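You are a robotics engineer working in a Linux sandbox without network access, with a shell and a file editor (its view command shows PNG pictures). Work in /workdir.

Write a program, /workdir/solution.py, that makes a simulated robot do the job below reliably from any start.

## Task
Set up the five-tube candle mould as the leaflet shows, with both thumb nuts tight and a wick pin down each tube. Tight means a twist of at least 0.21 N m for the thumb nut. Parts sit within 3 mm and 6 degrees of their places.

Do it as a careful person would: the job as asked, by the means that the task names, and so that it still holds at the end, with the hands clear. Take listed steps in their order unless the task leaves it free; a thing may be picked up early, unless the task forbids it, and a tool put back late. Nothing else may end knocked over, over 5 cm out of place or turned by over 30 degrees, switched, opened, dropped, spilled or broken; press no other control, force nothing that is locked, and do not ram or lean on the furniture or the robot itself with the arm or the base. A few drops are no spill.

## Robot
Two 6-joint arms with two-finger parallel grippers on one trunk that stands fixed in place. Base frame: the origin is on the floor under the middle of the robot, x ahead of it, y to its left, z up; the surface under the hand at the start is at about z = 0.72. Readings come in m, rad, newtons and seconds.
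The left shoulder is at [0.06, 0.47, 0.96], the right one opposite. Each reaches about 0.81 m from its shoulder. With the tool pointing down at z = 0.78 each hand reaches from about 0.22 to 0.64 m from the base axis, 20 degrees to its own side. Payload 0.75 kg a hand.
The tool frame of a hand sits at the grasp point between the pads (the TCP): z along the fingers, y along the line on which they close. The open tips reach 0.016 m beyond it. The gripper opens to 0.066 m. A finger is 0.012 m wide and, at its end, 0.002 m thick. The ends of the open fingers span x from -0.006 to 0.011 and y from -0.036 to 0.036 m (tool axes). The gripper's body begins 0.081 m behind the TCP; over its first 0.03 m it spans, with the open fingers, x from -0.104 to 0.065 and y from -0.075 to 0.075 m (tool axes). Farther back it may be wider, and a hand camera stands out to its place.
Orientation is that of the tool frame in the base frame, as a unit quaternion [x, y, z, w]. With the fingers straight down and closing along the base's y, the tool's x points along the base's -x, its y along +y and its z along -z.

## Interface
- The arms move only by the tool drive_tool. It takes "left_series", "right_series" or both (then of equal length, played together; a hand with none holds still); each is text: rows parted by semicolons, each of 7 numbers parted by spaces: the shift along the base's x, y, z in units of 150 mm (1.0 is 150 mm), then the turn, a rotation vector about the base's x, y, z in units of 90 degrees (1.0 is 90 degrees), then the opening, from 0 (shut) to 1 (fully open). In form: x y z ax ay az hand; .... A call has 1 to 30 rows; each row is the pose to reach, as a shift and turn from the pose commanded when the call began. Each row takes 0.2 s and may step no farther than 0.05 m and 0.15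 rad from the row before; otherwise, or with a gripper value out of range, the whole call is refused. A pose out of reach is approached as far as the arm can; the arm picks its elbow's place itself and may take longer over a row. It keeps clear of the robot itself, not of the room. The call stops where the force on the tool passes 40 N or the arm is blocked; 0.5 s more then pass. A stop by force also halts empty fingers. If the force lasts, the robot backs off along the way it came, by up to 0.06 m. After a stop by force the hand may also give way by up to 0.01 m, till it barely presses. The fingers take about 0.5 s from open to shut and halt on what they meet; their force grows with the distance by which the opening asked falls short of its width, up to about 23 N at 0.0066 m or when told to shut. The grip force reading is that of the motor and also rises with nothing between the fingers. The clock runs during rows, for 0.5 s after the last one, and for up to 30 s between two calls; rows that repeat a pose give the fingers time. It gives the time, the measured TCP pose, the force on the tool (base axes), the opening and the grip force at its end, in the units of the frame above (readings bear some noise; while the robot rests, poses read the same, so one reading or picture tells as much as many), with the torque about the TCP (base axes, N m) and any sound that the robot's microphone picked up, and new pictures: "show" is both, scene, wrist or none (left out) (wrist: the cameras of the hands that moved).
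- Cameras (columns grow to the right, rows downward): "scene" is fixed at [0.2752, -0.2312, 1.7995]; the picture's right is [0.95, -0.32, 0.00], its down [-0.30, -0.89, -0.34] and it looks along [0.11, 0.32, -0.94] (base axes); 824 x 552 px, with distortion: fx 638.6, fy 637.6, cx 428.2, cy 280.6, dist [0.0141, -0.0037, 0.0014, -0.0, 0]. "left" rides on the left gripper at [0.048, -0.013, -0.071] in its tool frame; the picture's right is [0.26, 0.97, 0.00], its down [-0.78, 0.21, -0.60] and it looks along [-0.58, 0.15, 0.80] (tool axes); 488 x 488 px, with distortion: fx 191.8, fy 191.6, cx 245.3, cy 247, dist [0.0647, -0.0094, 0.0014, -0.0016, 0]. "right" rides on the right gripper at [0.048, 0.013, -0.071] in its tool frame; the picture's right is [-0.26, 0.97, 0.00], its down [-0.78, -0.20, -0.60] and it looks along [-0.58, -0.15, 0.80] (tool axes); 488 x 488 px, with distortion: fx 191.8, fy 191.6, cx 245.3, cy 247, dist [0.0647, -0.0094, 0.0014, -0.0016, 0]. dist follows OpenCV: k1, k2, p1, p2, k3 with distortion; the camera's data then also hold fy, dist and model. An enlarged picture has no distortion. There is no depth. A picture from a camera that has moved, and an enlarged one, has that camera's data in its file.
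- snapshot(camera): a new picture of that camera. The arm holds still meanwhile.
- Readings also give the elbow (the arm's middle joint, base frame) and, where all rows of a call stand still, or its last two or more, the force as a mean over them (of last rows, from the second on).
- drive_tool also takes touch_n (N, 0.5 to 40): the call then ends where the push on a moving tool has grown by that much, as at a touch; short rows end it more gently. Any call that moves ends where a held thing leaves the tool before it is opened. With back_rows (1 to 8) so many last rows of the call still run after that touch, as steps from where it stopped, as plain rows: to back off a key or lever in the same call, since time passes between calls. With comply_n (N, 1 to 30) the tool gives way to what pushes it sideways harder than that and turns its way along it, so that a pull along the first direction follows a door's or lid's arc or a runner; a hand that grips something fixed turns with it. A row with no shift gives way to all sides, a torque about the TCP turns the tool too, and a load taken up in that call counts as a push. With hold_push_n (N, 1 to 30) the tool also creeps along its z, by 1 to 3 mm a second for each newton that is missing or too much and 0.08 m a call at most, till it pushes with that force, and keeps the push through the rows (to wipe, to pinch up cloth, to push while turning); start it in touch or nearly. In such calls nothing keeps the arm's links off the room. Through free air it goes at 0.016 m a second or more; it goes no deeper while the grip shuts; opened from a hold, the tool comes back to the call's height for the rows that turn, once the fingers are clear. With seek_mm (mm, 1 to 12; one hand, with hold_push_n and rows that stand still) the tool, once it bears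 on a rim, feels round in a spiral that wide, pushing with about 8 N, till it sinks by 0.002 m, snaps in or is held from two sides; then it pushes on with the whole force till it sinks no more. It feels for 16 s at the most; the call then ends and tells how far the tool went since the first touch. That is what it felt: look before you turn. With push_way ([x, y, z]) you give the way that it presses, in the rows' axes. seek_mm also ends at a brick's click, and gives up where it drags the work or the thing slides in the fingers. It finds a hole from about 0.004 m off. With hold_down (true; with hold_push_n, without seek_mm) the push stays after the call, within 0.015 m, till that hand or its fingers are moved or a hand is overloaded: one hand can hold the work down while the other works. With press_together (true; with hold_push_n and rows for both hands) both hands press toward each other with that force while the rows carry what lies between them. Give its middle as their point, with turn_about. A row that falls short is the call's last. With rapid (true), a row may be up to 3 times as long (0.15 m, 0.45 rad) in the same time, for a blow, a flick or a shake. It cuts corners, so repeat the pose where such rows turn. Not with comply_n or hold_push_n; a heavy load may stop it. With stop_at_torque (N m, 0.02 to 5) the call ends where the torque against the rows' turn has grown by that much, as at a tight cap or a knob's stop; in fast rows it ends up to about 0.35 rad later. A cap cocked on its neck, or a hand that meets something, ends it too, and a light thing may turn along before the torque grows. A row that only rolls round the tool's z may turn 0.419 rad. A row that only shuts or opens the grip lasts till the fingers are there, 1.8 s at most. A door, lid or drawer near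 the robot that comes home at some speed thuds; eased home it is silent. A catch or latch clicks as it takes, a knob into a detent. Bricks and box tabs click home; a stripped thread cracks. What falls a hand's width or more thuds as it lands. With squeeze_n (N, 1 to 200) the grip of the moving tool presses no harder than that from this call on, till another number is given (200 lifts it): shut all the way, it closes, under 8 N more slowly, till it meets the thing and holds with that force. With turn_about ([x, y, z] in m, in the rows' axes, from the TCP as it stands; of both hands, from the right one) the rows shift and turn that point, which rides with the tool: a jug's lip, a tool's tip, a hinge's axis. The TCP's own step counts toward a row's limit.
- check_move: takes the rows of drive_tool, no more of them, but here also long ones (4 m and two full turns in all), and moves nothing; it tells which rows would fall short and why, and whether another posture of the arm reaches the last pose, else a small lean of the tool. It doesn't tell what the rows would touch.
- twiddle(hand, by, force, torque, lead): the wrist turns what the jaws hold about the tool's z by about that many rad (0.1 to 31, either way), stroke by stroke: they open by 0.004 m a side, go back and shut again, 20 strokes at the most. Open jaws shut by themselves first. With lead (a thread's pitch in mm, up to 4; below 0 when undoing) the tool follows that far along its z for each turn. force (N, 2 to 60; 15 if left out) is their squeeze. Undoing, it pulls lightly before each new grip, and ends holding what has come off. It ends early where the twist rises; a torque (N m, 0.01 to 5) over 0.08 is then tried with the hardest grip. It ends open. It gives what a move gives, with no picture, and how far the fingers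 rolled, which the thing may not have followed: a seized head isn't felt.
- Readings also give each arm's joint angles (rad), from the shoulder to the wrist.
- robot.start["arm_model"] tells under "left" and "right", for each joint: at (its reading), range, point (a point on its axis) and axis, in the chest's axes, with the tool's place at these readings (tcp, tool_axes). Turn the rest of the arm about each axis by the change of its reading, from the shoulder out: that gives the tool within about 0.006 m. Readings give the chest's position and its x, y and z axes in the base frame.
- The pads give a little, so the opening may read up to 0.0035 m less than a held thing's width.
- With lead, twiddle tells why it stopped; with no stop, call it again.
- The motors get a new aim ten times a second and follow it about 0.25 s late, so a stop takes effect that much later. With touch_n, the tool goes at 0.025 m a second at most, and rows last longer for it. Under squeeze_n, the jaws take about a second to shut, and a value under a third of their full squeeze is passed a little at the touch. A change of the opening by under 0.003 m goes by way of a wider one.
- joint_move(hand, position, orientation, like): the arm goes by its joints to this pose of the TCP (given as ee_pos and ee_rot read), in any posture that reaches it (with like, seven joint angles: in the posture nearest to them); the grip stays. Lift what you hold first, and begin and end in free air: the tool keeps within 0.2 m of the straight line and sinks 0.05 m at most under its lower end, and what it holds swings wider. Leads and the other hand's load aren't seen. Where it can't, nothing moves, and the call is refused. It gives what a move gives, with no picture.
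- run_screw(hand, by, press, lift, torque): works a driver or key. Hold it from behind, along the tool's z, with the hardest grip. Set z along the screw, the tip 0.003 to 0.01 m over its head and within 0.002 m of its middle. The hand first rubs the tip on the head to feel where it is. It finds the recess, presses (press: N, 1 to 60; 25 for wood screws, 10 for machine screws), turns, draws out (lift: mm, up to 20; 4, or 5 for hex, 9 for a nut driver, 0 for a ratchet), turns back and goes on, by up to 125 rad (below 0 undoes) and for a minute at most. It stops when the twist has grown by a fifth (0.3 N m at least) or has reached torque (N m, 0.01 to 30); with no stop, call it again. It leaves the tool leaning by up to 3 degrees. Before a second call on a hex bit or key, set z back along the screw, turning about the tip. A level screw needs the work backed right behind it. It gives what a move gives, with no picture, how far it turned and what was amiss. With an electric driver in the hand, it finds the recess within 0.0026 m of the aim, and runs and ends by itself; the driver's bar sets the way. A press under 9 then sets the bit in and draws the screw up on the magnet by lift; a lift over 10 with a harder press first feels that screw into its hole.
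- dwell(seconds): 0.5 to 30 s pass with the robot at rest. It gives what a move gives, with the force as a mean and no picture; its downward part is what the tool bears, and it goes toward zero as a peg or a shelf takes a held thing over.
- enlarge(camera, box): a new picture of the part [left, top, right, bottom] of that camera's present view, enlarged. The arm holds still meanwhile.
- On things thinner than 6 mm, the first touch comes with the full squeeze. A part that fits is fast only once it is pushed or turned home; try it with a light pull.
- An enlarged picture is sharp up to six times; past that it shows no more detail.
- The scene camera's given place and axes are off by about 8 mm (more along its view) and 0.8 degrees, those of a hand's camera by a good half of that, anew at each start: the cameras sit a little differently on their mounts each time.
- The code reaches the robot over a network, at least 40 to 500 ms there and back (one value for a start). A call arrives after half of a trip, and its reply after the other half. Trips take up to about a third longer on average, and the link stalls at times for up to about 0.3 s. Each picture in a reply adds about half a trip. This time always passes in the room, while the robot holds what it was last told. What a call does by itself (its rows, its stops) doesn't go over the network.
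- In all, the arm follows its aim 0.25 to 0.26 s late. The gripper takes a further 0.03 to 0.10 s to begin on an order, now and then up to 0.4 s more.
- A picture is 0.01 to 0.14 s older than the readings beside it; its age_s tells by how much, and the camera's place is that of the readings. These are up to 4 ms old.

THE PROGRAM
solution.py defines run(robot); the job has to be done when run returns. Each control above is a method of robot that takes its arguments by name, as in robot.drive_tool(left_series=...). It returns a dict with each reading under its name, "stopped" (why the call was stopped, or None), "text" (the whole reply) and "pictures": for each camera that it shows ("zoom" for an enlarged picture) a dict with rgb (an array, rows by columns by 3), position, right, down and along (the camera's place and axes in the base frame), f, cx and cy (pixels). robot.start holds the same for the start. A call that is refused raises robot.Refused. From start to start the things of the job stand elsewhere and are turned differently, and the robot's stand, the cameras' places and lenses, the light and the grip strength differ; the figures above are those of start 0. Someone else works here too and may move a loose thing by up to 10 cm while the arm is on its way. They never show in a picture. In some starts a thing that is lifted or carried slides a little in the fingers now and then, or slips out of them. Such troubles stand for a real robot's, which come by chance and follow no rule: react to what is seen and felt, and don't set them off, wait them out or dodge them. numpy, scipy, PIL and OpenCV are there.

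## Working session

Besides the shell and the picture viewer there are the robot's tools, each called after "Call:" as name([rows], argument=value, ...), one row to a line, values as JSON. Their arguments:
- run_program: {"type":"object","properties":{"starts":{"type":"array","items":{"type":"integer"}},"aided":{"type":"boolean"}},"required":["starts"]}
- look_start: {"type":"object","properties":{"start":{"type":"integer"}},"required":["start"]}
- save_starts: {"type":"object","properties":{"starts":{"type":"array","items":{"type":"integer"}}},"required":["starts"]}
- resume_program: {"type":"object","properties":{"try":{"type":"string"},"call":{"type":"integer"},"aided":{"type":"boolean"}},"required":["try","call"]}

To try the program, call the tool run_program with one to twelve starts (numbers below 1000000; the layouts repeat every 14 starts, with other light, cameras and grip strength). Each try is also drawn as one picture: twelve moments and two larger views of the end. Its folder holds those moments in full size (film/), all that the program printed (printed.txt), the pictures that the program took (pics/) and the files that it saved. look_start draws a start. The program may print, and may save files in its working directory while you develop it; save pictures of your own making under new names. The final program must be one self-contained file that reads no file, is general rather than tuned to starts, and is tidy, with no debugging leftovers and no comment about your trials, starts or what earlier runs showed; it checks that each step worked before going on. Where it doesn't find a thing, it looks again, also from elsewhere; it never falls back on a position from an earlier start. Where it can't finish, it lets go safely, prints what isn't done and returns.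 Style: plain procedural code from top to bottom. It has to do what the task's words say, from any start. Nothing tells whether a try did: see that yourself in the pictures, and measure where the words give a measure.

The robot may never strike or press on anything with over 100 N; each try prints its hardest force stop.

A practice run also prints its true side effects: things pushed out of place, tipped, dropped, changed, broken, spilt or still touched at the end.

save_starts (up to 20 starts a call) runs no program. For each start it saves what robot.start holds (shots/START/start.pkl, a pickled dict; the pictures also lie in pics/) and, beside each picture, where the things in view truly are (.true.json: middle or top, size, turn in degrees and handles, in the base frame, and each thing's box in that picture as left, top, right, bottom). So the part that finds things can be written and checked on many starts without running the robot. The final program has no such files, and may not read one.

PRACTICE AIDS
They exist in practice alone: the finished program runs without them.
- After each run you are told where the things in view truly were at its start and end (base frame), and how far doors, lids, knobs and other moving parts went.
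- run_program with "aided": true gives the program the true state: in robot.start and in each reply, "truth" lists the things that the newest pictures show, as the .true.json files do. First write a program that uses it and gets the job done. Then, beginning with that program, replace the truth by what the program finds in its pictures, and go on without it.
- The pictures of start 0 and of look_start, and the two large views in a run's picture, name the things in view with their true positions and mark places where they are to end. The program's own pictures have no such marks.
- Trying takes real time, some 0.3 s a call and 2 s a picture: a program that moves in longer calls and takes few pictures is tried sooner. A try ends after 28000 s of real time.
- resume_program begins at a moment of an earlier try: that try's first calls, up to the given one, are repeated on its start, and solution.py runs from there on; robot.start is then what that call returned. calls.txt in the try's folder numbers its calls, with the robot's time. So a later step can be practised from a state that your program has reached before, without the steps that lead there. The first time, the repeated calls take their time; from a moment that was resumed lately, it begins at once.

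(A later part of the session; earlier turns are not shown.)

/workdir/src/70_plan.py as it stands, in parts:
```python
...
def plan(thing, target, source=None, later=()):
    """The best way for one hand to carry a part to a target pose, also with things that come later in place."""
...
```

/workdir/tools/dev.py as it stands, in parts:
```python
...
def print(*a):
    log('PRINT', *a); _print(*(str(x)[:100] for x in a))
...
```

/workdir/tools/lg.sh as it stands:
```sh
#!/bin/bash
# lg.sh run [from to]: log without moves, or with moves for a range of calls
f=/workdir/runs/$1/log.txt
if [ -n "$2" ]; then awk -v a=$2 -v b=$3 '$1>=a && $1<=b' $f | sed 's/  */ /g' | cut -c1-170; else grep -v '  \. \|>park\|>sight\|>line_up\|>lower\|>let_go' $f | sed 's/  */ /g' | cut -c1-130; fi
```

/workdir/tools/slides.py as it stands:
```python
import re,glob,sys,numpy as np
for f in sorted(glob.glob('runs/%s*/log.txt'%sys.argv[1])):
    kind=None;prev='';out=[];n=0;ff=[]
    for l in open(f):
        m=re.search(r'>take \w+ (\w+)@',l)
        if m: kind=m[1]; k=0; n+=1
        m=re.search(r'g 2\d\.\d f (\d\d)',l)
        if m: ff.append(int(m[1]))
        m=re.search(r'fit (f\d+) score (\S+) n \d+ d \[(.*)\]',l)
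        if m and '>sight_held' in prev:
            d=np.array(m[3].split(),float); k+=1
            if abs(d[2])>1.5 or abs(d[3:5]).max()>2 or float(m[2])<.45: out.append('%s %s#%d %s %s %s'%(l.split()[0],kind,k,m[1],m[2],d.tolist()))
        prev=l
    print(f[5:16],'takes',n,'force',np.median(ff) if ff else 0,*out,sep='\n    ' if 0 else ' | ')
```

```bash
cd /workdir; tools/lg.sh 017_start31 1369 1460 | grep -v "THING\|CAL" | cut -c1-130 | awk 'NR<75' ; cat tools/mont.py
```

```text
1369 2468.9 fit f240 score 0.64 n 54 d [-0.5 -0.1 -1.2 0.2 -0.4 0. ]
1369 2468.9 STEP pin
1369 2468.9 >take right pin@[ 496. -257. 724.] [ 499.1 -262.8 846.2]/29
1369 2468.9 >park left
1370 2476.4 . dr r [ 499.5 -262.8 915. ] e [0.4 0. 3.9] [-0.2 -0.7 0.7] F [2. 1. 2.] Mz 0.11 g 26.7 f 0 
1371 2477.5 . dr r [ 499. -262.1 896.8] e [-0. 0.7 0.6] [-0.2 -0. -0.2] F [0. 1. 3.] Mz -0.04 g 26.7 f 0 
1372 2477.5 fit f241 score 0.66 n 66 d [-2. 0.4 -0.2 0.4 0.7 0. ]
1373 2480.1 . dr r [ 498.3 -263.5 868.6] e [-0.2 -0.2 0.6] [ 0.1 -0. -0.2] F [1. 1. 4.] Mz -0.03 g 26.7 f 0 
1374 2480.1 fit f242 score 0.68 n 65 d [-1. 0.3 -0.2 -0. 0.6 0. ]
1374 2480.1 >line_up right [ 498.6 -262.9 845.7]/29 ([ 3. 0. 10.]) 0 1.00
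1375 2482.4 . dr r [ 499.1 -263.3 855. ] e [ 0.5 -0.4 -0.7] [ 0. 0. -0.2] F [ 2. -0. 3.] Mz -0.07 g 26.7 f 0 
1376 2484.3 . dr r [ 499.2 -263.5 846.5] e [ 0.1 -0.2 0.2] [-0.1 -0. 0. ] F [2. 0. 3.] Mz -0.05 g 26.7 f 0 
1377 2485.9 . dr r [ 498. -263.9 845.6] e [-1.1 -0.6 -0.8] [-0.1 0.4 0.2] F [-8. -3. 2.] Mz -0.14 g 11.3 f 32 
1378 2487.6 . dr r [ 498.4 -263.3 858. ] e [-0.2 -0.4 -2.7] [ 0.1 0.3 -0. ] F [ 1. 0. -6.] Mz 0.02 g 11.3 f 32 
1379 2489.5 . dr r [ 498.5 -263.4 881. ] e [-0.1 -0.5 0.3] [ 0. -0.1 0. ] F [-1. 0. -4.] Mz 0.04 g 11.3 f 32 
1380 2491.3 . dr r [ 498.9 -262.3 900.8] e [0.3 0.7 0. ] [ 0.1 -0.2 0.2] F [ 1. -0. -5.] Mz 0.05 g 11.3 f 32 
1380 2491.3 >sight_held right
1381 2491.3 fit f243 score 0.62 n 32 d [ 1.5 -1.7 0.6 -0.8 -0.8 -0. ]
1381 2491.3 >set_in right 40
1382 2494.3 . dr r [ 499.8 -262.4 1012.6] e [ 0.9 -0.1 0.9] [-0.2 -0.2 -0.1] F [-8. -3. -3.] Mz 0.08 g 11.3 f 32 
1383 2501.2 . dr r [ 468.5 -88.6 1005.3] e [ 34.7 -75.1 -6.3] [ 23. 11.1 -60.7] F [-4. -4. -0.] Mz -0.11 g 11.3 f 32 
1384 2504.8 . dr r [ 432.8 -11.8 1010.1] e [-0.9 1.6 -1.6] [ 0.1 -0.1 -0.4] F [1. 2. 3.] Mz -0.08 g 11.3 f 32 
1384 2504.8 >sight_held right
1385 2504.8 fit f244 score 0.53 n 21 d [ 0.4 -0.6 -0.8 -0.5 -0.1 -0. ]
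1385 2504.8 >sight_seat right 40 [433.8 -13.4 872.3]/30
1386 2506.5 . dr r [ 433. -12.3 1002.2] e [-1.2 0.6 1.1] [-0.1 0.1 0.6] F [11. 18. 2.] Mz 0.09 g 11.3 f 32 
1386 2506.5 >sight_mould right [442.6 -14. 856. ]/0
1387 2506.5 fit f245 score 0.70 n 125 d [ 0.8 0.1 -0.2 0. 0. 0.3]
1387 2506.5 >sight_held right
1388 2506.5 fit f246 score 0.55 n 24 d [ 0.1 -0.1 -0.3 -0. -0. -0. ]
1388 2506.5 >line_up right [434.1 -12.1 873.2]/30 [[-55.24 -1.44 110.62]] 108.50 0.90
1389 2509.7 . dr r [434.9 -12.3 994.4] e [ 0.9 -0.2 2.7] [ 0.1 -0.5 -0.1] F [0. 1. 4.] Mz 0.1 g 11.3 f 32 
1390 2510.9 . dr r [434.4 -12.5 988.2] e [ 0.3 -0.4 0.5] [-0.2 -0. -0.1] F [1. 1. 4.] Mz 0.09 g 11.3 f 33 
1391 2512.6 . dr r [434. -11.6 982.2] e [-0.2 0.4 -0.5] [ 0.1 0.3 -0.2] F [ 9. 15. 2.] Mz 0.07 g 11.3 f 32 
1391 2512.6 >lower right [434.1 -12.1 873.2]/30 [[-55.24 -1.44 110.62]] (10 102)
1392 2514.3 . dr r [434.3 -11.7 981.1] e [-0.1 0.2 2.9] [ 0.3 -0. 0.1] F [ 9. 17. 4.] Mz 0.05 g 11.3 f 32 
1393 2515.4 . dr r [434.8 -11.8 981.1] e [ 0.5 -0.2 3.1] [ 0.2 -0.3 0.1] F [ 7. 15. 6.] Mz 0.05 g 11.3 f 32 
1394 2518.7 . dr r [434.7 -12.2 981. ] e [-0.1 -0.4 -0.1] [ 0.3 -0.1 -0.1] F [2. 3. 0.] Mz 0.06 g 11.3 f 32 
1395 2522.0 . dr r [434.1 -13.4 981. ] e [-0.6 -1.2 0. ] [-0.2 0.4 -0.2] F [-2. -2. -1.] Mz -0.12 g 11.3 f 32 
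1396 2525.3 . dr r [434.3 -13. 981. ] e [0.3 0.4 0. ] [ 0.1 -0. 0.1] F [2. 4. 1.] Mz -0.07 g 11.3 f 32 
1397 2528.6 . dr r [434.4 -13.7 981. ] e [ 0.1 -0.7 -0. ] [-0.1 -0. -0.1] F [0. 1. 0.] Mz -0.02 g 11.3 f 32 
1398 2531.9 . dr r [434.6 -14.5 981.1] e [ 0.2 -0.8 0.1] [-0.2 -0.2 0.1] F [-1. -2. -1.] Mz -0.06 g 11.3 f 33 
1398 2531.9 <lower 107.99
1399 2533.6 . dr r [434.3 -10.1 984.6] e [ 0.3 2. -8.6] [-0.5 0.3 0.2] F [ -8. -16. -3.] Mz -0.08 g 11.3 f 32 
1399 2533.6 >sight_seat right 40 [433.8 -13.4 872.3]/30
1400 2534.7 . dr r [ 433.4 -12. 1000.1] e [-0.7 0.1 -1.1] [ 0.2 0.3 -0.3] F [ 2. 3. -4.] Mz -0.07 g 11.3 f 32 
1400 2534.7 >sight_mould right [442.4 -13.2 855.8]/0
1401 2534.7 fit f247 score 0.71 n 133 d [-0.3 -0.1 -0.1 0. -0. 0. ]
1401 2534.7 >sight_held right
1402 2534.7 fit f248 score 0.56 n 26 d [ 0.5 -0.7 -0.2 -0.3 -0.3 0. ]
1402 2534.7 >line_up right [434.1 -12.5 873.2]/31 [[-56.06 -1.5 110.36]] 108.50 0.90
1403 2538.0 . dr r [434.9 -11.9 994. ] e [0.8 0.5 2.3] [0.1 0. 0.4] F [ 9. 17. 4.] Mz 0.03 g 11.3 f 32 
1404 2539.8 . dr r [434.5 -12.4 983.3] e [0. 0. 0.4] [ 0. -0.1 0.2] F [ 9. 13. 2.] Mz 0.05 g 11.3 f 32 
1405 2540.9 . dr r [434.7 -12.3 982.3] e [0.2 0.1 0.2] [ 0.1 -0.1 -0.1] F [ 9. 16. 2.] Mz 0.06 g 11.3 f 32 
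1405 2540.9 >lower right [434.1 -12.5 873.2]/31 [[-56.06 -1.5 110.36]] (10 102)
1406 2542.7 . dr r [434.6 -12.4 978.4] e [0.2 0.1 0.1] [-0. -0.2 0.1] F [ 9. 16. 2.] Mz 0.06 g 11.3 f 32 
1407 2544.5 . dr r [434.7 -13.3 973.9] e [ 0.1 -0.9 -0.5] [-0.1 -0.1 -0. ] F [10. 16. 2.] Mz 0.09 g 11.3 f 32 
1408 2546.4 . dr r [434.7 -12.9 962.4] e [ 0.4 -0.1 0.5] [ 0.1 -0.4 -0.2] F [2. 2. 4.] Mz 0.04 g 11.3 f 32 
1409 2548.3 . dr r [435.4 -11.2 957.8] e [1.4 1.6 7.3] [ 0. -0.7 0.3] F [ 4. 9. 11.] Mz -0.02 g 11.4 f 32 
1410 2551.6 . dr r [434.5 -11.1 957.7] e [-1. 0.1 -0.1] [ 0.2 0.1 -0.1] F [0. 3. 9.] Mz 0.02 g 11.4 f 32 
1411 2554.8 . dr r [433.8 -11.3 956.8] e [-0.7 -0.1 -0.8] [-0. 0.2 0. ] F [3. 7. 9.] Mz -0.1 g 11.3 f 32 
1412 2558.1 . dr r [432.6 -11.6 956.7] e [-1.2 -0.3 -0.1] [-0.2 0.2 -0.1] F [-5. -6. 6.] Mz -0.08 g 11.3 f 33 
1413 2561.4 . dr r [432.3 -11.1 956.4] e [-0.3 0.4 -0.3] [0. 0. 0.] F [-1. -1. 6.] Mz -0.06 g 11.3 f 32 
1414 2564.7 . dr r [431.5 -11. 955.9] e [-0.8 0.2 -0.5] [-0.1 -0. 0.1] F [-2. -4. 6.] Mz -0.05 g 11.3 f 32 
1414 2564.7 <lower 82.74
1414 2564.7 >let_go right
1415 2565.8 . dr r [431.6 -11.3 956.4] e [ 0.1 -0.3 -1.6] [ 0.3 0.5 -0.3] F [-5. -9. -4.] Mz -0.07 g 11.3 f 31 
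1416 2567.1 . dr r [431.4 -11.1 956.5] e [-0.2 -0.2 -1.5] [ 0.3 0.6 -0.1] F [-4. -7. -2.] Mz -0.11 g 19.6 f 0 
1417 2569.4 . dr r [432.9 -12.3 984.3] e [ 1.4 -1.3 -6.6] [-0.1 0.1 -0.1] F [ -9. -14. -4.] Mz -0.06 g 19.6 f 0 
1417 2569.4 >check_seat right pin@[441. -12. 832.] 40
1418 2569.4 fit f249 score 0.30 n 66 d [-0.5 -0.2 0.2 0. -0.6 -0. ]
1419 2569.4 fit f250 score 0.33 n 46 d [ 0.4 -0.1 -0.3 -3.2 2.8 -0.1]
1419 2569.4 PRINT Trouble: the pin does not sit in its place
import sys,cv2,numpy as np
out,cols,size=sys.argv[1],int(sys.argv[2]),int(sys.argv[3]); ims=[]
for f in sys.argv[4:]:
    im=cv2.imread(f); k=size/max(im.shape[:2]); im=cv2.resize(im,None,fx=k,fy=k,interpolation=cv2.INTER_AREA)
    cv2.putText(im,f.replace('runs/','').replace('start','')[-28:],(3,im.shape[0]-6),0,.45,(0,255,255),1); ims.append(im)
H=max(i.shape[0] for i in ims); ims=[cv2.copyMakeBorder(i,0,H-i.shape[0],0,size-i.shape[1],0) for i in ims]
ims+=[ims[0]*0]*(-len(ims)%cols)
cv2.imwrite(out,np.vstack([np.hstack(ims[i:i+cols]) for i in range(0,len(ims),cols)]))
```

```bash
cd /workdir; python3 tools/mont.py v/a.jpg 3 620 runs/017_start31/f24{3,6,7,8,9}.jpg runs/017_start30/f180.jpg; ls runs/017_start31/film
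```

```text
00_0s.png
01_57s.png
02_159s.png
03_256s.png
04_399s.png
05_616s.png
06_943s.png
07_1163s.png
08_1438s.png
09_1771s.png
10_2280s.png
11_2571s.png
```

View /workdir/v/a.jpg

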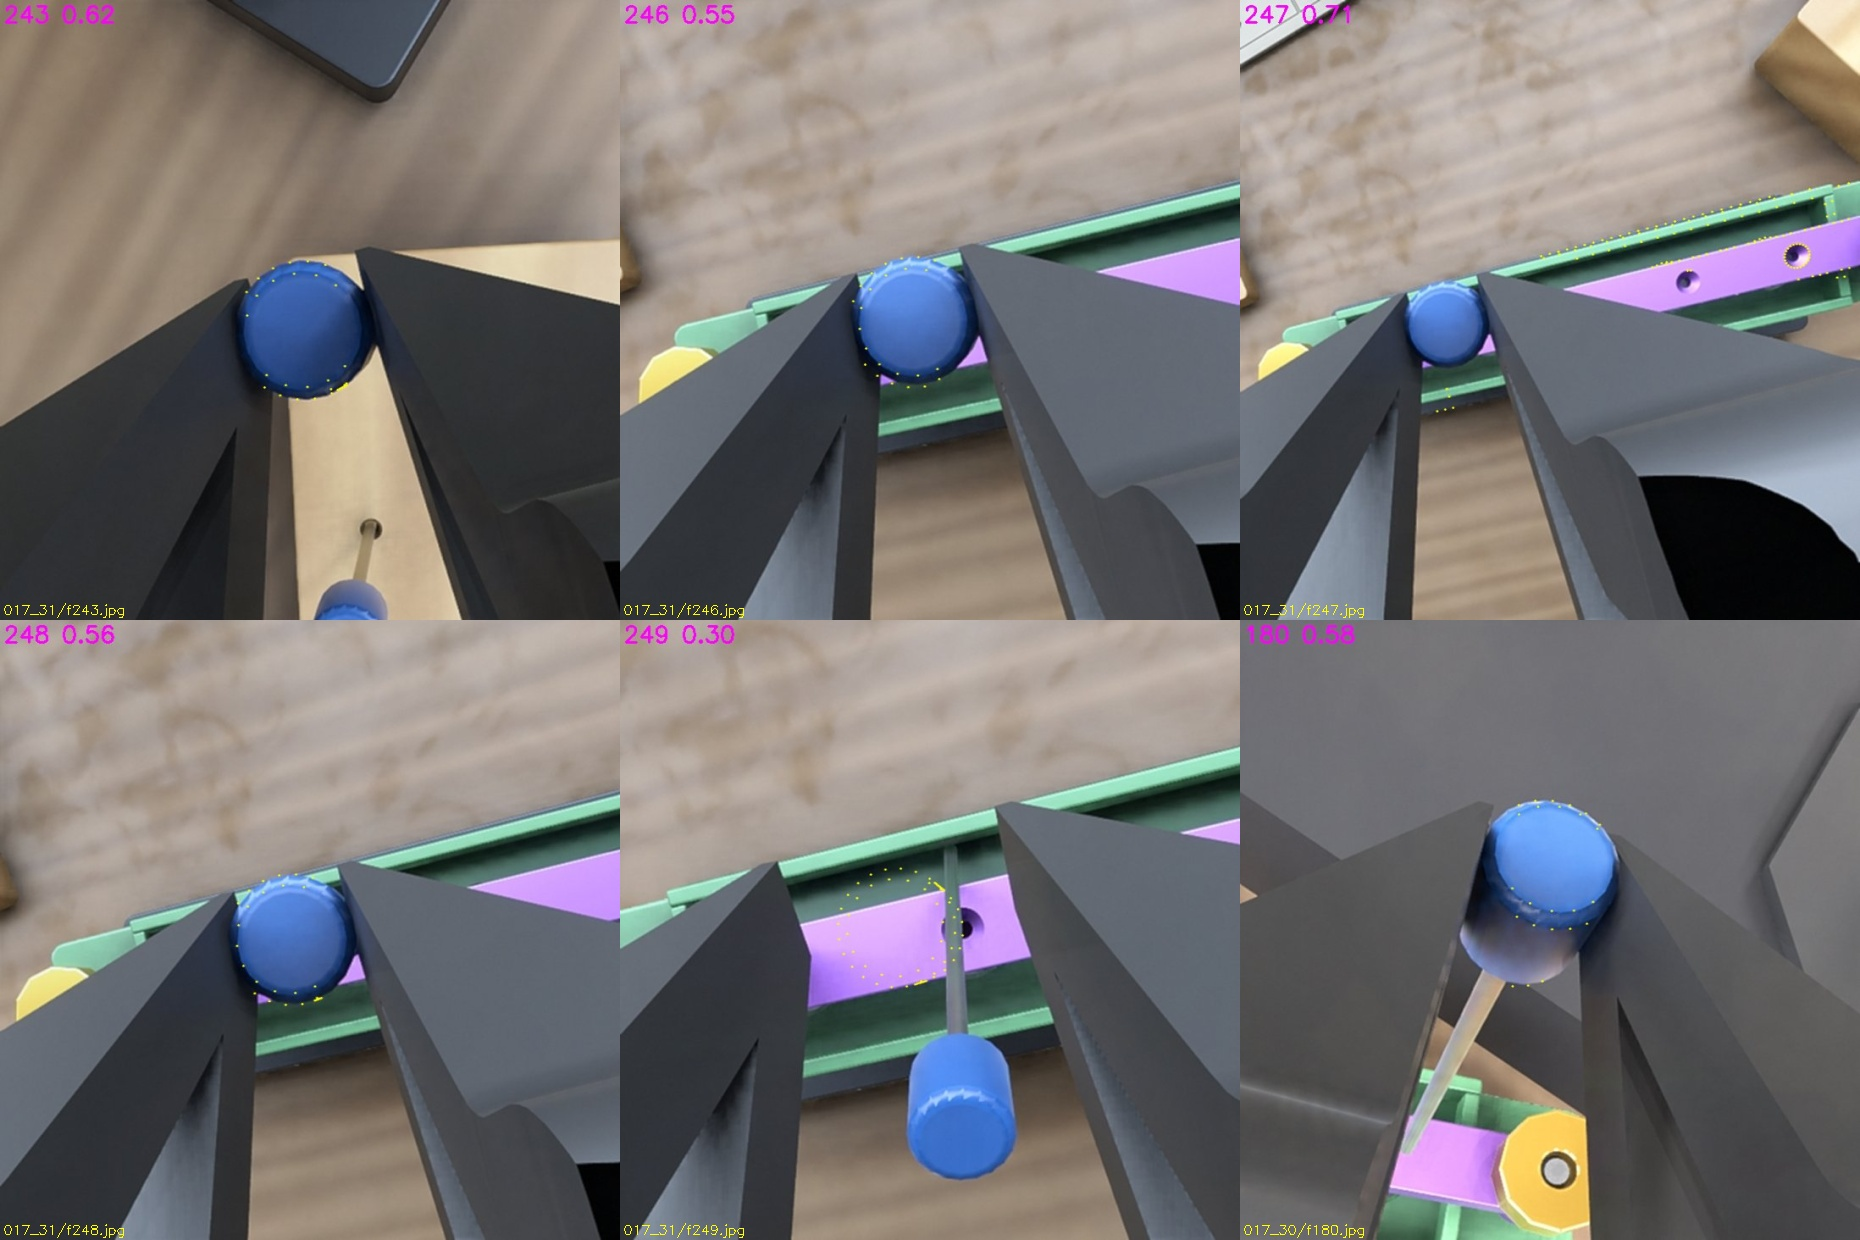

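```bash
cd /workdir; tools/lg.sh 017_start29 487 496 | cut -c1-150| grep -v "THING\|CAL"; tools/lg.sh 017_start35 268 277 | cut -c1-150 | grep -v "THING\|CAL";  tools/lg.sh 017_start32 1043 1052 | cut -c1-150 | grep -v "THING\|CAL"; python3 tools/slides.py 017 | cut -c1-250
```

```text
 487 799.5 . dr l [382.8 298.4 746.9] e [-2.4 -0. -0.6] [0.1 0.8 0.1] F [-6. 4. 4.] Mz -0.02 g 31.7 f 0 
 488 800.4 . dr l [386.2 297.8 746.9] e [ 1.4 -0.8 -0. ] [-0.2 -0.3 0.2] F [-4. 1. 4.] Mz 0.12 g 31.7 f 0 
 489 801.3 . dr l [386.2 298.2 746.9] e [ 0.9 -0.4 -0. ] [-0.1 -0.3 -0.2] F [-3. 2. 2.] Mz -0.04 g 31.7 f 0 
 490 802.6 . dr l [386. 299.2 746.7] e [ 0.7 0.6 -0.2] [ 0.2 -0.2 -0.1] F [-4. 3. 3.] Mz -0.04 g 17.7 f 22 
 491 804.5 . dr l [385.6 298.7 771.8] e [ 0.5 -0.1 -0.3] [-0.2 0.1 -0.1] F [ 6. -5. -7.] Mz 0.01 g 17.7 f 22 
 491 804.5 >sight_held left
 492 804.5 fit f105 score 0.61 n 173 d [ 0.2 0.2 0.6 0. -0.3 -0.1]
 492 804.5 >set_in left 0
 493 807.4 . dr l [386.3 300.5 915.2] e [ 0.6 1.8 -6.4] [-0.1 -0.2 0. ] F [ 2. -1. 4.] Mz -0.02 g 0.0 f 17 stopped in row 8 (left hand): the held thin
 493 807.4 PRINT Trouble: the left arm was stopped: stopped in row 8 (left hand): the held thing left the tool; the commanded pose is now the measured
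 268 464.0 . dr r [608.1 -63.3 753.5] e [-0.7 -1.3 -2.8] [-0.1 0.1 -0. ] F [4. 4. 2.] Mz -0.06 g 32.5 f 0 
 269 465.4 . dr r [609.2 -62.1 752.7] e [0.5 0.1 4.9] [-0. -0.3 -0.1] F [-9. -7. 4.] Mz 0.07 g 32.5 f 0 
 270 466.8 . dr r [608.5 -61.4 745.5] e [-0.6 0.8 -1.3] [-0.1 0.1 0.1] F [-10. -8. 4.] Mz 0.03 g 32.5 f 0 
 271 468.0 . dr r [609.4 -61.2 745.5] e [ 0.3 1. -1.3] [-0.1 -0.1 -0.1] F [-3. -4. 4.] Mz 0.01 g 18.7 f 33 
 272 469.8 . dr r [606.4 -61.4 764. ] e [-2.4 0.6 -7.4] [0. 0.3 0.2] F [16. 12. -7.] Mz -0.04 g 18.7 f 33 
 272 469.8 >sight_held right
 273 469.8 fit f061 score 0.75 n 202 d [ 0.6 0.5 0. 0. -0.1 -0.1]
 273 469.8 >set_down right [ 355. -360. 720.4]/0
 274 472.2 . dr r [609.4 -61.3 896.5] e [ 3.1 0. -25.6] [ 0.1 -0.1 -0.5] F [5. 4. 2.] Mz 0.02 g 0.0 f 24 stopped in row 8 (right hand): the held thing
 274 472.2 PRINT Trouble: the right arm was stopped: stopped in row 8 (right hand): the held thing left the tool; the commanded pose is now the measur
1043 1943.3 . dr r [ 537.2 -255.5 857.9] e [-0.6 -0.4 -0.8] [0.2 0.4 0. ] F [-11. -2. 2.] Mz 0.04 g 27.2 f 0 
1044 1945.1 . dr r [ 536.9 -255.5 848.4] e [-0.3 0. -1.1] [-0. 0.1 0.2] F [-4. -1. 3.] Mz 0.06 g 27.2 f 0 
1045 1946.5 . dr r [ 537.4 -254.5 848.1] e [ 0.2 1. -1.3] [ 0.1 0.2 -0. ] F [0. 1. 2.] Mz -0.25 g 11.9 f 33 
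1046 1948.1 . dr r [ 536.7 -256.7 858.9] e [-1.1 -1.6 -4.9] [-0.6 0.3 0.2] F [ 8. 3. -10.] Mz -0.08 g 12.0 f 33 
1047 1950.0 . dr r [ 537.1 -254.2 878.8] e [-0.7 0.9 -5. ] [-0.3 0.5 0.2] F [ 3. 1. -10.] Mz 0.13 g 12.0 f 33 
1048 1951.7 . dr r [ 540.6 -255.1 904.6] e [ 2.8 -0.1 0.9] [ 0.6 -1.1 -0.1] F [-1. -0. 2.] Mz -0.02 g 0.0 f 25 stopped in row 5 (right hand): the held
1048 1951.7 PRINT Trouble: the right arm was stopped: stopped in row 5 (right hand): the held thing left the tool; the commanded pose is now the measu
017_start28 | takes | 2 | force | 33.0
017_start29 | takes | 13 | force | 22.0 | 169 seal#1 f045 0.60 [-0.2, -0.1, -2.4, 0.2, -0.0, -0.0] | 237 bar#1 f059 0.58 [0.6, 0.1, 2.3, -1.4, 0.2, 0.2]
017_start30 | takes | 15 | force | 33.0
017_start31 | takes | 18 | force | 32.0 | 402 tube#1 f085 0.65 [-3.0, 2.1, 3.0, 0.5, 0.6, 0.0] | 512 tube#4 f106 0.58 [4.3, 4.7, 0.5, 4.2, -3.9, -0.0] | 821 nut#4 f158 0.64 [0.2, -0.1, -0.1, 3.3, 0.7, -0.2]
017_start32 | takes | 16 | force | 33.0 | 367 tube#2 f090 0.70 [-0.2, 0.5, -2.7, 0.5, 0.1, -0.0]
017_start34 | takes | 16 | force | 27.0
017_start35 | takes | 6 | force | 33.0
017_start36 | takes | 8 | force | 33.0 | 152 seal#2 f039 0.75 [-0.6, 0.3, -2.5, -0.1, 0.3, -0.0] | 218 seal#2 f053 0.67 [-0.0, -0.0, -1.6, 0.1, 0.2, -0.0]
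017_start37 | takes | 7 | force | 26.0 | 98 seal#4 f029 0.74 [-1.9, 1.6, 0.4, 4.8, 5.5, 0.0]
017_start38 | takes | 4 | force | 32.0
017_start40 | takes | 4 | force | 33.0
017_start41 | takes | 7 | force | 33.0
```

```bash
cd /workdir; ls runs/017_start31/pics | tail -4; du -sh runs; df -h . | tail -1; grep -h ">take.* bar" runs/017*/log.txt runs/01[1-6]*/log.txt | sed 's/  */ /g'; for r in 017_start29 017_start30 017_start31 017_start32 017_start34 017_start36; do echo -n "$r: "; grep -A25 ">take.* bar" runs/$r/log.txt | grep -o "g [0-9.]* f [1-9][0-9]" | uniq | tr '\n' ';'; echo; done; grep THING runs/017_start31/log.txt | grep -v None | sed 's/  */ /g' | cut -c1-120
```

```text
995_zoom.json
995_zoom.png
996_zoom.json
996_zoom.png
3.7G	runs
/dev/vda        252G  5.3G   76G   7% /
 226 388.2 >take left bar@[617. 96. 720.] [611.5 117.1 747.6]/29
 479 782.4 >take left bar@[386. 295. 722.] [386.8 297.8 748.7]/1
 402 583.6 >take left bar@[557. 79. 719.] [555.8 85.7 745.4]/21
 287 561.5 >take right bar@[610. -25. 720.] [604.5 -67.3 747.3]/32
 572 1072.2 >take right bar@[ 300. -264. 720.] [ 299.4 -260.9 747.2]/0
 427 744.2 >take left bar@[607. 65. 719.] [605.5 71.8 744.5]/31
 452 808.7 >take left bar@[419. 260. 719.] [422. 258.4 745.9]/0
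 238 382.8 >take left bar@[642. 72. 721.] [636.4 72.7 747.6]/38
 259 435.3 >take left bar@[642. 72. 721.] [637.8 97.2 746.4]/35
 281 479.0 >take left bar@[644. 71. 721.] [640.2 96.1 745.9]/35
 519 826.4 >take left bar@[310. 124. 721.] [311.4 121.9 748.5]/1
 261 441.6 >take right bar@[614. -61. 721.] [609.4 -61.9 747.9]/31
 261 455.7 >take right bar@[622. -26. 720.] [618.2 -68.4 747.1]/36
 233 418.5 >take left bar@[607. 63. 719.] [608.7 88.4 745. ]/28
 267 437.6 >take right bar@[614. -61. 720.] [609.8 -62.3 746.8]/36
 429 732.6 >take left bar@[608. 64. 721.] [603.6 69. 745.8]/33
 458 794.5 >take left bar@[415. 259. 720.] [418.3 257.5 747. ]/7
 228 400.9 >take right bar@[614. -60. 720.] [609.6 -62. 747.3]/36
 244 429.1 >take right bar@[ 622. -152. 720.] [ 620.3 -159.6 745.7]/29
 471 789.0 >take right bar@[ 374. -355. 719.] [ 377.1 -356.4 746.2]/1
 475 743.0 >take right bar@[ 646. -390. 718.] [ 645.4 -393.4 744.8]/8
017_start29: g 17.5 f 22;g 17.7 f 22;g 0.0 f 17;
017_start30: g 17.4 f 32;g 17.4 f 33;
017_start31: g 18.3 f 32;g 18.6 f 32;g 18.6 f 31;g 18.6 f 32;g 17.4 f 32;
017_start32: g 18.9 f 33;g 18.9 f 34;g 17.0 f 33;g 17.1 f 33;g 17.6 f 33;
017_start34: g 18.4 f 27;g 18.4 f 28;g 18.4 f 27;g 18.4 f 28;g 18.4 f 27;g 18.1 f 27;g 17.4 f 27;
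017_start36: g 18.9 f 33;g 18.9 f 32;g 18.9 f 33;
1419 2569.4 THING base 0 [438.7 -53.6 721.1 0. 0. 85.3] [0. 0. 0. 0. 0. 0.]
1419 2569.4 THING trough 0 [439.4 -52.5 823.7 -0.3 -0.4 85.3] [ 1.2 -0.6 102.6 -0.5 -0.1 0. ]
1419 2569.4 THING bar 0 [439.2 -53.4 833.7 -0. -0.4 85.1] [ 0.3 -0.5 112.6 -0.3 -0.3 -0.2]
1419 2569.4 THING seal 80 [445.8 25.6 731.1 0.1 -0.2 15.4] [ 79.6 -0.6 10. -0.1 -0.2 -69.8]
1419 2569.4 THING seal -80 [ 431.9 -133.6 731.1 -0.2 0.3 115.9] [-80.3 0.1 10. 0. 0.3 30.6]
1419 2569.4 THING seal -40 [435.7 -94.9 731.1 -0.4 -0.1 95. ] [-41.4 -0.5 10. -0.3 0.2 9.7]
1419 2569.4 THING seal 0 [439.4 -55.3 731.1 0. -0.2 -44.5] [ -1.6 -0.9 10. -0.2 -0.2 -129.7]
1419 2569.4 THING seal 40 [442.1 -14.6 731.1 0. -0.1 -74.6] [ 39.2 -0.2 10. -0. -0.1 -159.9]
1419 2569.4 THING nut 120 [449.4 66.5 855.7 0. -0. 87.6] [120.6 -0.8 134.6 -0. -0. 2.3]
1419 2569.4 THING nut -120 [ 429.7 -172.4 855.7 0.1 -0. 82.6] [-119.1 -0.9 134.6 0.1 -0.1 -2.7]
1419 2569.4 THING tube 80 [445.9 24.8 749.1 -0.4 -0.5 -65. ] [ 78.8 -0.8 28. -0.8 -0.1 -150.3]
1419 2569.4 THING tube 0 [439.3 -54.9 749.1 -0.2 -0.5 -23.8] [ -1.2 -0.7 28. -0.6 -0.2 -109.1]
1419 2569.4 THING tube -40 [436.4 -96.4 749.1 -0.6 -0.2 44.9] [-42.8 -1.3 28. -0.6 0.3 -40.4]
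1419 2569.4 THING tube 40 [443.7 -15.3 749.1 -0.5 -0.9 -54.9] [ 38.6 -1.9 28. -1.2 -0.4 -140.2]
1419 2569.4 THING tube -80 [ 431.6 -132.8 749.1 0.3 -0.1 15.5] [-79.5 0.5 28. 0.1 -0.3 -69.8]
1419 2569.4 THING pin 80 [447.6 28.1 749.8 0.4 -1.2 36. ] [ 82.2 -2.2 28.6 -0.5 -1.2 -49.3]
```

```bash
cd /workdir
cat tools/top.py tools/why.py tools/t_plan.py tools/off.py; python3 tools/top.py 5 10 11
```

```text
exec(open('tools/off.py').read())
M=pickle.load(open('v/mos.pkl','rb')); C=pickle.load(open('v/things.pkl','rb')); ims=[]
for L in sys.argv[1:]:
    s=[k for k in M if k%14==int(L)][0]; pic=dict(M[s][0],pose=C[s][1])
    v,p=top_view(pic,725,1.5); v=np.ascontiguousarray(v[::-1,::-1,::-1])
    for x in range(200,900,100):
        r=int((880-x)/1.5); cv2.line(v,(0,r),(12,r),(0,255,255)); cv2.putText(v,str(x),(14,r+4),0,.4,(0,255,255))
    for y in range(-500,700,100):
        c=int((680-y)/1.5); cv2.line(v,(c,0),(c,12),(0,255,255)); cv2.putText(v,str(y),(c-12,24),0,.4,(0,255,255))
    cv2.putText(v,'L'+L,(60,70),0,1,(255,0,255),2); ims.append(v)
cv2.imwrite('v/a.jpg',tile(ims,2))
exec(open('tools/off.py').read())
import types,copy
ST=pickle.load(open('shots/0/start.pkl','rb')); C=pickle.load(open('v/things.pkl','rb'))
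def parts(hand,T,gap,things):
    pieces=hand_pieces(gap); out={}
    e,w,_=links(hand,inverse(hand,T)); e,w=e[:3,3],w[:3,3]
    for t in things:
        P=points_of(t['kind'],t['pose']); P=P[P[:,2]>725]; L=apply(inv(T),P)
        if norm(L,axis=1).min()>450: continue
        for i,s in enumerate(SOL): out['%s/p%d'%(t['kind'],i)]=min(out.get('%s/p%d'%(t['kind'],i),99),(L@s[:,:3].T+s[:,3]).max(1).min())
        al=np.clip((P-w)@(e-w)/norm(e-w)**2,0,1); out[t['kind']+'/fore']=min(out.get(t['kind']+'/fore',99),norm(P-w-np.outer(al,e-w),axis=1).min()-45)
    c=np.vstack(pieces); body=apply(T,c[c[:,2]<-65])-[0,0,720]
    out['leaf']=(max(660,T[0,3]+20)+.7*body[:,2]-body[:,0]).min(); out['table']=(body[:,2].min()-24)/2
    return sorted((round(v,1),k) for k,v in out.items())[:3]
for spec in sys.argv[1:]:
    L,kind,x,y=spec.split(','); s=[k for k in C if k%14==int(L)][0]
    set_up(types.SimpleNamespace(start=ST)); THINGS[:]=copy.deepcopy(C[s][0])
    th=min(loose(kind),key=lambda t:norm(t['pose'][:2,3]-[float(x),float(y)])); gap=PARTS[kind]['width']+TAKE_ROOM; SOL=[hull(p) for p in hand_pieces(gap)]
    ways=np.array([(x,t,r) for x in (range(-100,101,20) if COUNT[kind]==1 else [0]) for t in range(-60,61,4) for r in range(-32,33,8)],float)
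    G=shift(ways[:,0],0,PARTS[kind]['hold']+abs(ways[:,1])/30+abs(ways[:,2])/4*(kind!='bar'))@turn('x',ways[:,2]*DEG)@turn('y',ways[:,1]*DEG)@DOWN@shift(*-PAD)
    res=[]
    for hand in HANDS:
        for w,g in zip(ways,G):
            T=th['pose']@spins(kind)@g; room=joint_room(hand,inverse(hand,T))
            for j in np.flatnonzero(room>0.02):
                res.append((parts(hand,T[j],gap,besides(th)),hand,w,j,round(room[j],2),round(float(lowest(T[j],gap)),1)))
    res.sort(key=lambda r:-r[0][0][0]); print(spec,len(res)); seen=set()
    for r in res:
        k=abs(r[2][0]) if COUNT[kind]==1 else abs(r[2][2])
        if k not in seen: seen.add(k); print('  ',' '.join('%s %s'%p for p in r[0]),*r[1:])
# offline dry run of the planning of the whole job: t_plan.py seed [layouts]
exec(open('tools/off.py').read())
import types,copy
cv2.setNumThreads(1)
M=pickle.load(open('v/mos.pkl','rb')); ST=pickle.load(open('shots/0/start.pkl','rb'))
C=pickle.load(open('v/things.pkl','rb')) if os.path.exists('v/things.pkl') else {}
for s in M:
    set_up(types.SimpleNamespace(start=ST)); pic,tr=M[s]
    if s not in C:
        tb=[t for t in tr if t['name']=='mould base'][0]
        B=fit([pic],SHAPES['base'],candidates(pic,'base',np.eye(4),16,[],1)[0],spread(5,5,12,1,1,1.5))['pose']
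        y=tb['yaw']*DEG; y+=np.pi*round((yaw_of(B)-y)/np.pi); U=shift(tb['centre'][0]*1000,tb['centre'][1]*1000,720)@turn('z',y); pic['pose']=U@inv(B)@pic['pose']
        THINGS.append(dict(kind='base',pose=U,slot=0,seat=np.eye(4))); take_stock(pic); C[s]=(list(THINGS),pic['pose']); pic.pop('smooth')
        e=[min(norm(t['pose'][:2,3]-np.array(u['centre'][:2])*1000) for t in THINGS) for u in tr]
        print(s,{k:len(of_kind(k)) for k in COUNT if len(of_kind(k))!=COUNT[k]},'max err %.1f'%max(e))
        pickle.dump(C,open('v/things.pkl','wb'))
def take(hand,thing,tool):
    thing['in_hand']=inv(tool)@thing['pose']; ARM[hand]['held']=thing
    print(' %s%.0f'%(hand[0],lean_of(tool@DOWN)/DEG),end='')
    print('/%.0f'%clearance(hand,tool[None],PARTS[thing['kind']]['width']+TAKE_ROOM,besides(thing))[0],end='')
def put(hand,T):
    th=ARM[hand]['held']; tool=leave_pose(hand,T); th['pose']=tool@th['in_hand']; ARM[hand]['held']=None
    print('/%.0f'%clearance(hand,tool[None],PARTS[th['kind']]['width']+LEAVE_ROOM,besides(th))[0],end=''); return th
def set_in(hand,slot):
    th=put(hand,slot_pose(ARM[hand]['held']['kind'],slot)); th.update(slot=slot,seat=inv(base_pose())@th['pose'])
    if th['kind']=='nut':
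        h,g,a,b=plan_strokes(slot); print('[%s tilt %.0f span %.0f]'%(h[0],lean_of(g@DOWN)/DEG,(a-b)/DEG),end='')
    if th['kind']=='pin': print('@%d'%slot,end='')
def set_down(hand,spot): put(hand,spot); print('v(%.0f,%.0f)'%tuple(spot[:2,3]),end='')
seed=int(sys.argv[1])
for s in C:
    if sys.argv[2:] and str(s%14) not in sys.argv[2:]: continue
    set_up(types.SimpleNamespace(start=ST)); rng=np.random.default_rng(seed*100+s)
    for h in HANDS: ARM[h]['offset']=rng.normal(size=6)*np.array([.8,.4,.4,2.5,1.5,2])*DEG*(seed>0)
    THINGS[:]=copy.deepcopy(C[s][0]); WORLD['overview']=dict(M[s][0],pose=C[s][1]); print('L%d'%(s%14),end=':'); t0=time.time()
    for kind in PARTS:
        print(' |',kind,end='')
        try:
            if kind=='tube': lay_ready()
            for n in range(14):
                if open_slots(kind): fit_one(kind)
        except Trouble as e: print(' !!',e,end='')
        for t,slot in zip(loose(kind),open_slots(kind)): print(' XX',t['pose'][:2,3].round(),end=''); t.update(pose=slot_pose(kind,slot),slot=slot)
        for h in HANDS: ARM[h]['held']=None
    print(' t %.0f'%(time.time()-t0),flush=True)
import os
os.environ['OMP_NUM_THREADS']=os.environ['OPENBLAS_NUM_THREADS']='1'
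import glob,pickle,time,sys,json
exec(compile(''.join(open(f).read() for f in sorted(glob.glob('/workdir/src/*.py'))),'solution.py','exec'))
np.set_printoptions(precision=2,suppress=True,linewidth=200)
def tile(ims,cols):
    ims=list(ims); ims+=[ims[0]*0]*(-len(ims)%cols)
    return np.vstack([np.hstack(ims[i:i+cols]) for i in range(0,len(ims),cols)])
def draw(pic,items,others=(),z=1,col=(0,255,255),im=None):
    if im is None: im=cv2.resize(pic['rgb'][...,::-1],None,fx=z,fy=z,interpolation=cv2.INTER_CUBIC)
    for sh,T in items:
        e=visible_edges(pic,sh,T,others)
        for u in project(pic,apply(T,e[:,:3])): cv2.circle(im,tuple(np.round(((u+.5)*z-.5)*16).astype(int)),12,col,-1,cv2.LINE_AA,4)
    return im
```

View /workdir/v/a.jpg

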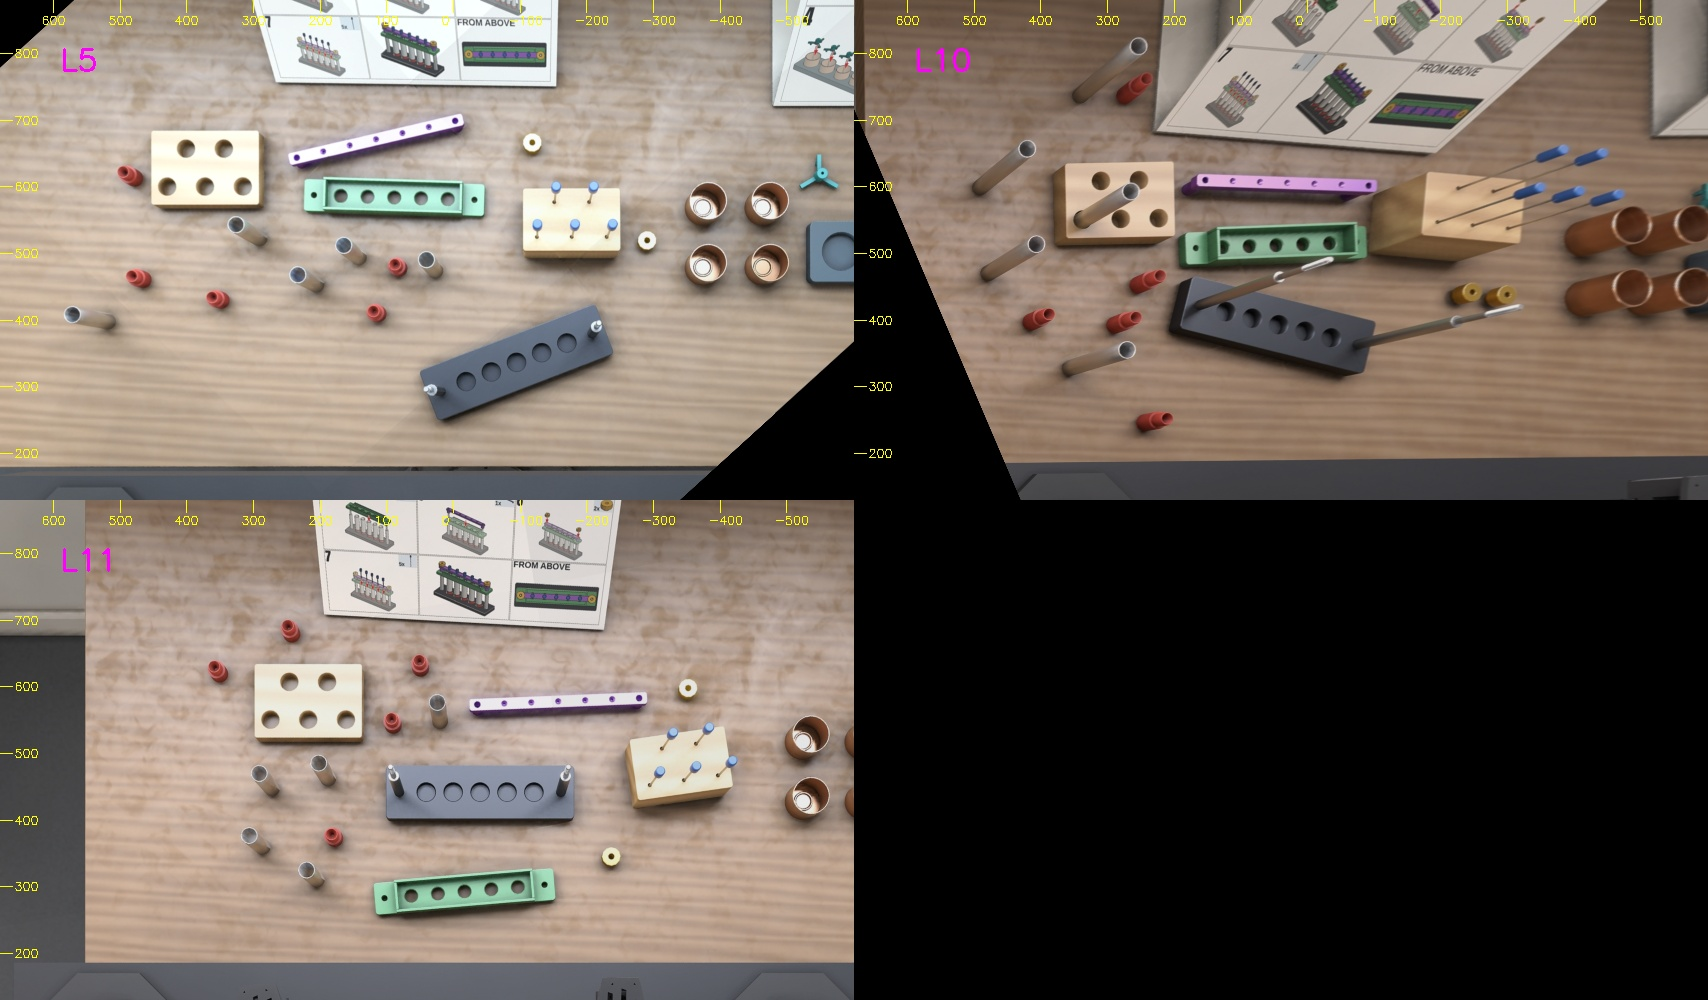

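```bash
cd /workdir; tools/lg.sh 017_start32 1035 1045 | cut -c1-140; f=$(ls runs/017_start32/f*.jpg | tail -2); python3 - <<E
import cv2,glob
f=sorted(glob.glob('runs/017_start32/film/*'))[-2:]
for i,x in enumerate(f): im=cv2.imread(x); print(x,im.shape)
E
python3 tools/mont.py v/a.jpg 3 640 $f $(ls runs/017_start32/film/* | tail -1); grep -h -A14 ">take.* pin" runs/016*/log.txt runs/017_start3[01]/log.txt | grep "f [23][0-9]" | sed 's/  */ /g' | cut -c1-130
```

```text
1035 1922.6 fit f211 score 0.58 n 104 d [ 0.2 0.4 0. 0.2 0.2 -6.7]
1035 1922.6 STEP pin
1035 1922.6 >take right pin@[ 538. -251. 724.] [ 538.1 -257.4 848. ]/48
1035 1922.6 >park left
1036 1926.2 . dr l [282.7 208.4 907.3] e [-1.4 0.6 -3.6] [ 0.4 0.5 -0.1] F [-0. 1. -4.] Mz 0.08 g 41.6 f 0 
1037 1933.0 . dr l [ 61.1 199.2 1002.9] e [ 1.1 -0.8 2.9] [-0.2 0. 0.4] F [ 0. -6. 1.] Mz 0.16 g 41.6 f 0 
1038 1938.2 . dr r [ 537.8 -255.9 910.6] e [-0.3 1.5 -1.8] [-0.7 0.2 0. ] F [-13. -2. 0.] Mz -0.09 g 27.2 f 0 
1039 1939.2 . dr r [ 538.4 -257.8 900.3] e [ 0.4 -0.4 2.3] [ 0. -0.5 0.1] F [1. 0. 4.] Mz 0.03 g 27.2 f 0 
1040 1939.2 fit f212 score 0.58 n 104 d [-1.1 1.8 0.4 -0. 0.3 0. ]
1041 1941.3 . dr r [ 538.1 -256.3 870.4] e [ 0.5 -0.8 -0. ] [ 0.1 -0.1 -0.3] F [ 1. -0. 2.] Mz 0.01 g 27.2 f 0 
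1042 1941.3 fit f213 score 0.57 n 106 d [ 0.2 0.4 0.3 -0. 0. -0. ]
1042 1941.3 >line_up right [ 537.8 -255.1 848.7]/48 ([ 3. 0. 10.]) 0 1.00
1043 1943.3 . dr r [ 537.2 -255.5 857.9] e [-0.6 -0.4 -0.8] [0.2 0.4 0. ] F [-11. -2. 2.] Mz 0.04 g 27.2 f 0 
1044 1945.1 . dr r [ 536.9 -255.5 848.4] e [-0.3 0. -1.1] [-0. 0.1 0.2] F [-4. -1. 3.] Mz 0.06 g 27.2 f 0 
1045 1946.5 . dr r [ 537.4 -254.5 848.1] e [ 0.2 1. -1.3] [ 0.1 0.2 -0. ] F [0. 1. 2.] Mz -0.25 g 11.9 f 33 
runs/017_start32/film/10_1670s.png (400, 640, 3)
runs/017_start32/film/11_1952s.png (400, 640, 3)
 24 915.4 . dr r [ 503.8 -224.2 847.1] e [ 0.5 0.4 -1.7] [-0. -0. 0.1] F [ 0. -0. 5.] Mz 0.01 g 11.8 f 33 
 25 916.9 . dr r [ 502. -225.3 861.8] e [-1.4 -0.4 -1.1] [-0.2 0.2 0. ] F [ 2. 2. -4.] Mz 0.1 g 11.8 f 33 
 26 918.6 . dr r [ 504.6 -224.5 882.6] e [ 1.2 0.3 -0.3] [ 0. -0.2 0.1] F [ 5. 3. -4.] Mz -0.09 g 11.8 f 33 
 27 920.3 . dr r [ 502.5 -225.6 902.5] e [-0.9 -0.7 -0.4] [ 0. -0.1 -0.1] F [ 0. 0. -5.] Mz 0.05 g 11.8 f 34 
 74 989.5 . dr r [ 488.4 -324.3 847.5] e [-1.2 -0.2 -0.7] [-0. 0.2 0.3] F [1. 2. 1.] Mz 0.08 g 12.1 f 33 
 75 991.1 . dr r [ 488.1 -324. 860.8] e [-1.4 0.3 -2.2] [-0.1 0.3 -0.1] F [-0. 0. -6.] Mz -0.01 g 11.9 f 33 
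 76 992.8 . dr r [ 490.2 -324.4 883.2] e [ 0.7 -0.1 0.2] [-0.3 -0. -0. ] F [-1. 0. -6.] Mz 0.06 g 11.9 f 33 
 77 994.5 . dr r [ 490.6 -323.7 902.9] e [ 1.1 0.6 -0.1] [ 0.1 -0.3 0. ] F [ 0. 1. -4.] Mz 0.02 g 11.9 f 33 
 116 1052.3 . dr r [ 535.5 -306.9 847.4] e [-0.3 -1.5 -1.7] [-0.5 0.1 -0.2] F [-2. -1. 3.] Mz -0.05 g 11.3 f 33 
 117 1053.8 . dr r [ 535.5 -306.9 860.3] e [-0.5 -1. -1.7] [-0.3 -0. 0.2] F [-1. -0. -5.] Mz -0.02 g 11.3 f 33 
 118 1055.6 . dr r [ 536. -306.2 881.6] e [ 0. -0.4 -0.4] [0.1 0.4 0. ] F [-0. 0. -5.] Mz -0.04 g 11.3 f 33 
 843 1380.4 . dr l [ 543.9 -101.4 842.6] e [ 0.5 -0.1 -0.3] [-0.1 -0.3 -0. ] F [-2. 2. 4.] Mz -0.09 g 11.3 f 33 
 844 1381.8 . dr l [ 543.1 -101.4 855.6] e [ 0.2 -0. -1.7] [-0. -0.1 -0.2] F [ 13. -10. -8.] Mz 0.02 g 11.3 f 33 
 845 1383.4 . dr l [ 543.4 -100.4 876.4] e [ 0.5 0.9 -0.9] [0.3 0.1 0.4] F [ 6. -4. -5.] Mz -0.07 g 11.3 f 34 
1333 2411.7 . dr r [ 570.9 -297.2 847.6] e [-0. 0.5 0. ] [ 0.1 0. -0.1] F [-0. -1. 5.] Mz 0.08 g 11.5 f 32 
1334 2413.4 . dr r [ 569.5 -297.3 859. ] e [-1.5 0.2 -3.4] [0.1 0.2 0.1] F [ 1. -0. -6.] Mz 0.02 g 11.5 f 32 
1377 2485.9 . dr r [ 498. -263.9 845.6] e [-1.1 -0.6 -0.8] [-0.1 0.4 0.2] F [-8. -3. 2.] Mz -0.14 g 11.3 f 32 
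1378 2487.6 . dr r [ 498.4 -263.3 858. ] e [-0.2 -0.4 -2.7] [ 0.1 0.3 -0. ] F [ 1. 0. -6.] Mz 0.02 g 11.3 f 32 
1379 2489.5 . dr r [ 498.5 -263.4 881. ] e [-0.1 -0.5 0.3] [ 0. -0.1 0. ] F [-1. 0. -4.] Mz 0.04 g 11.3 f 32 
1380 2491.3 . dr r [ 498.9 -262.3 900.8] e [0.3 0.7 0. ] [ 0.1 -0.2 0.2] F [ 1. -0. -5.] Mz 0.05 g 11.3 f 32 
```

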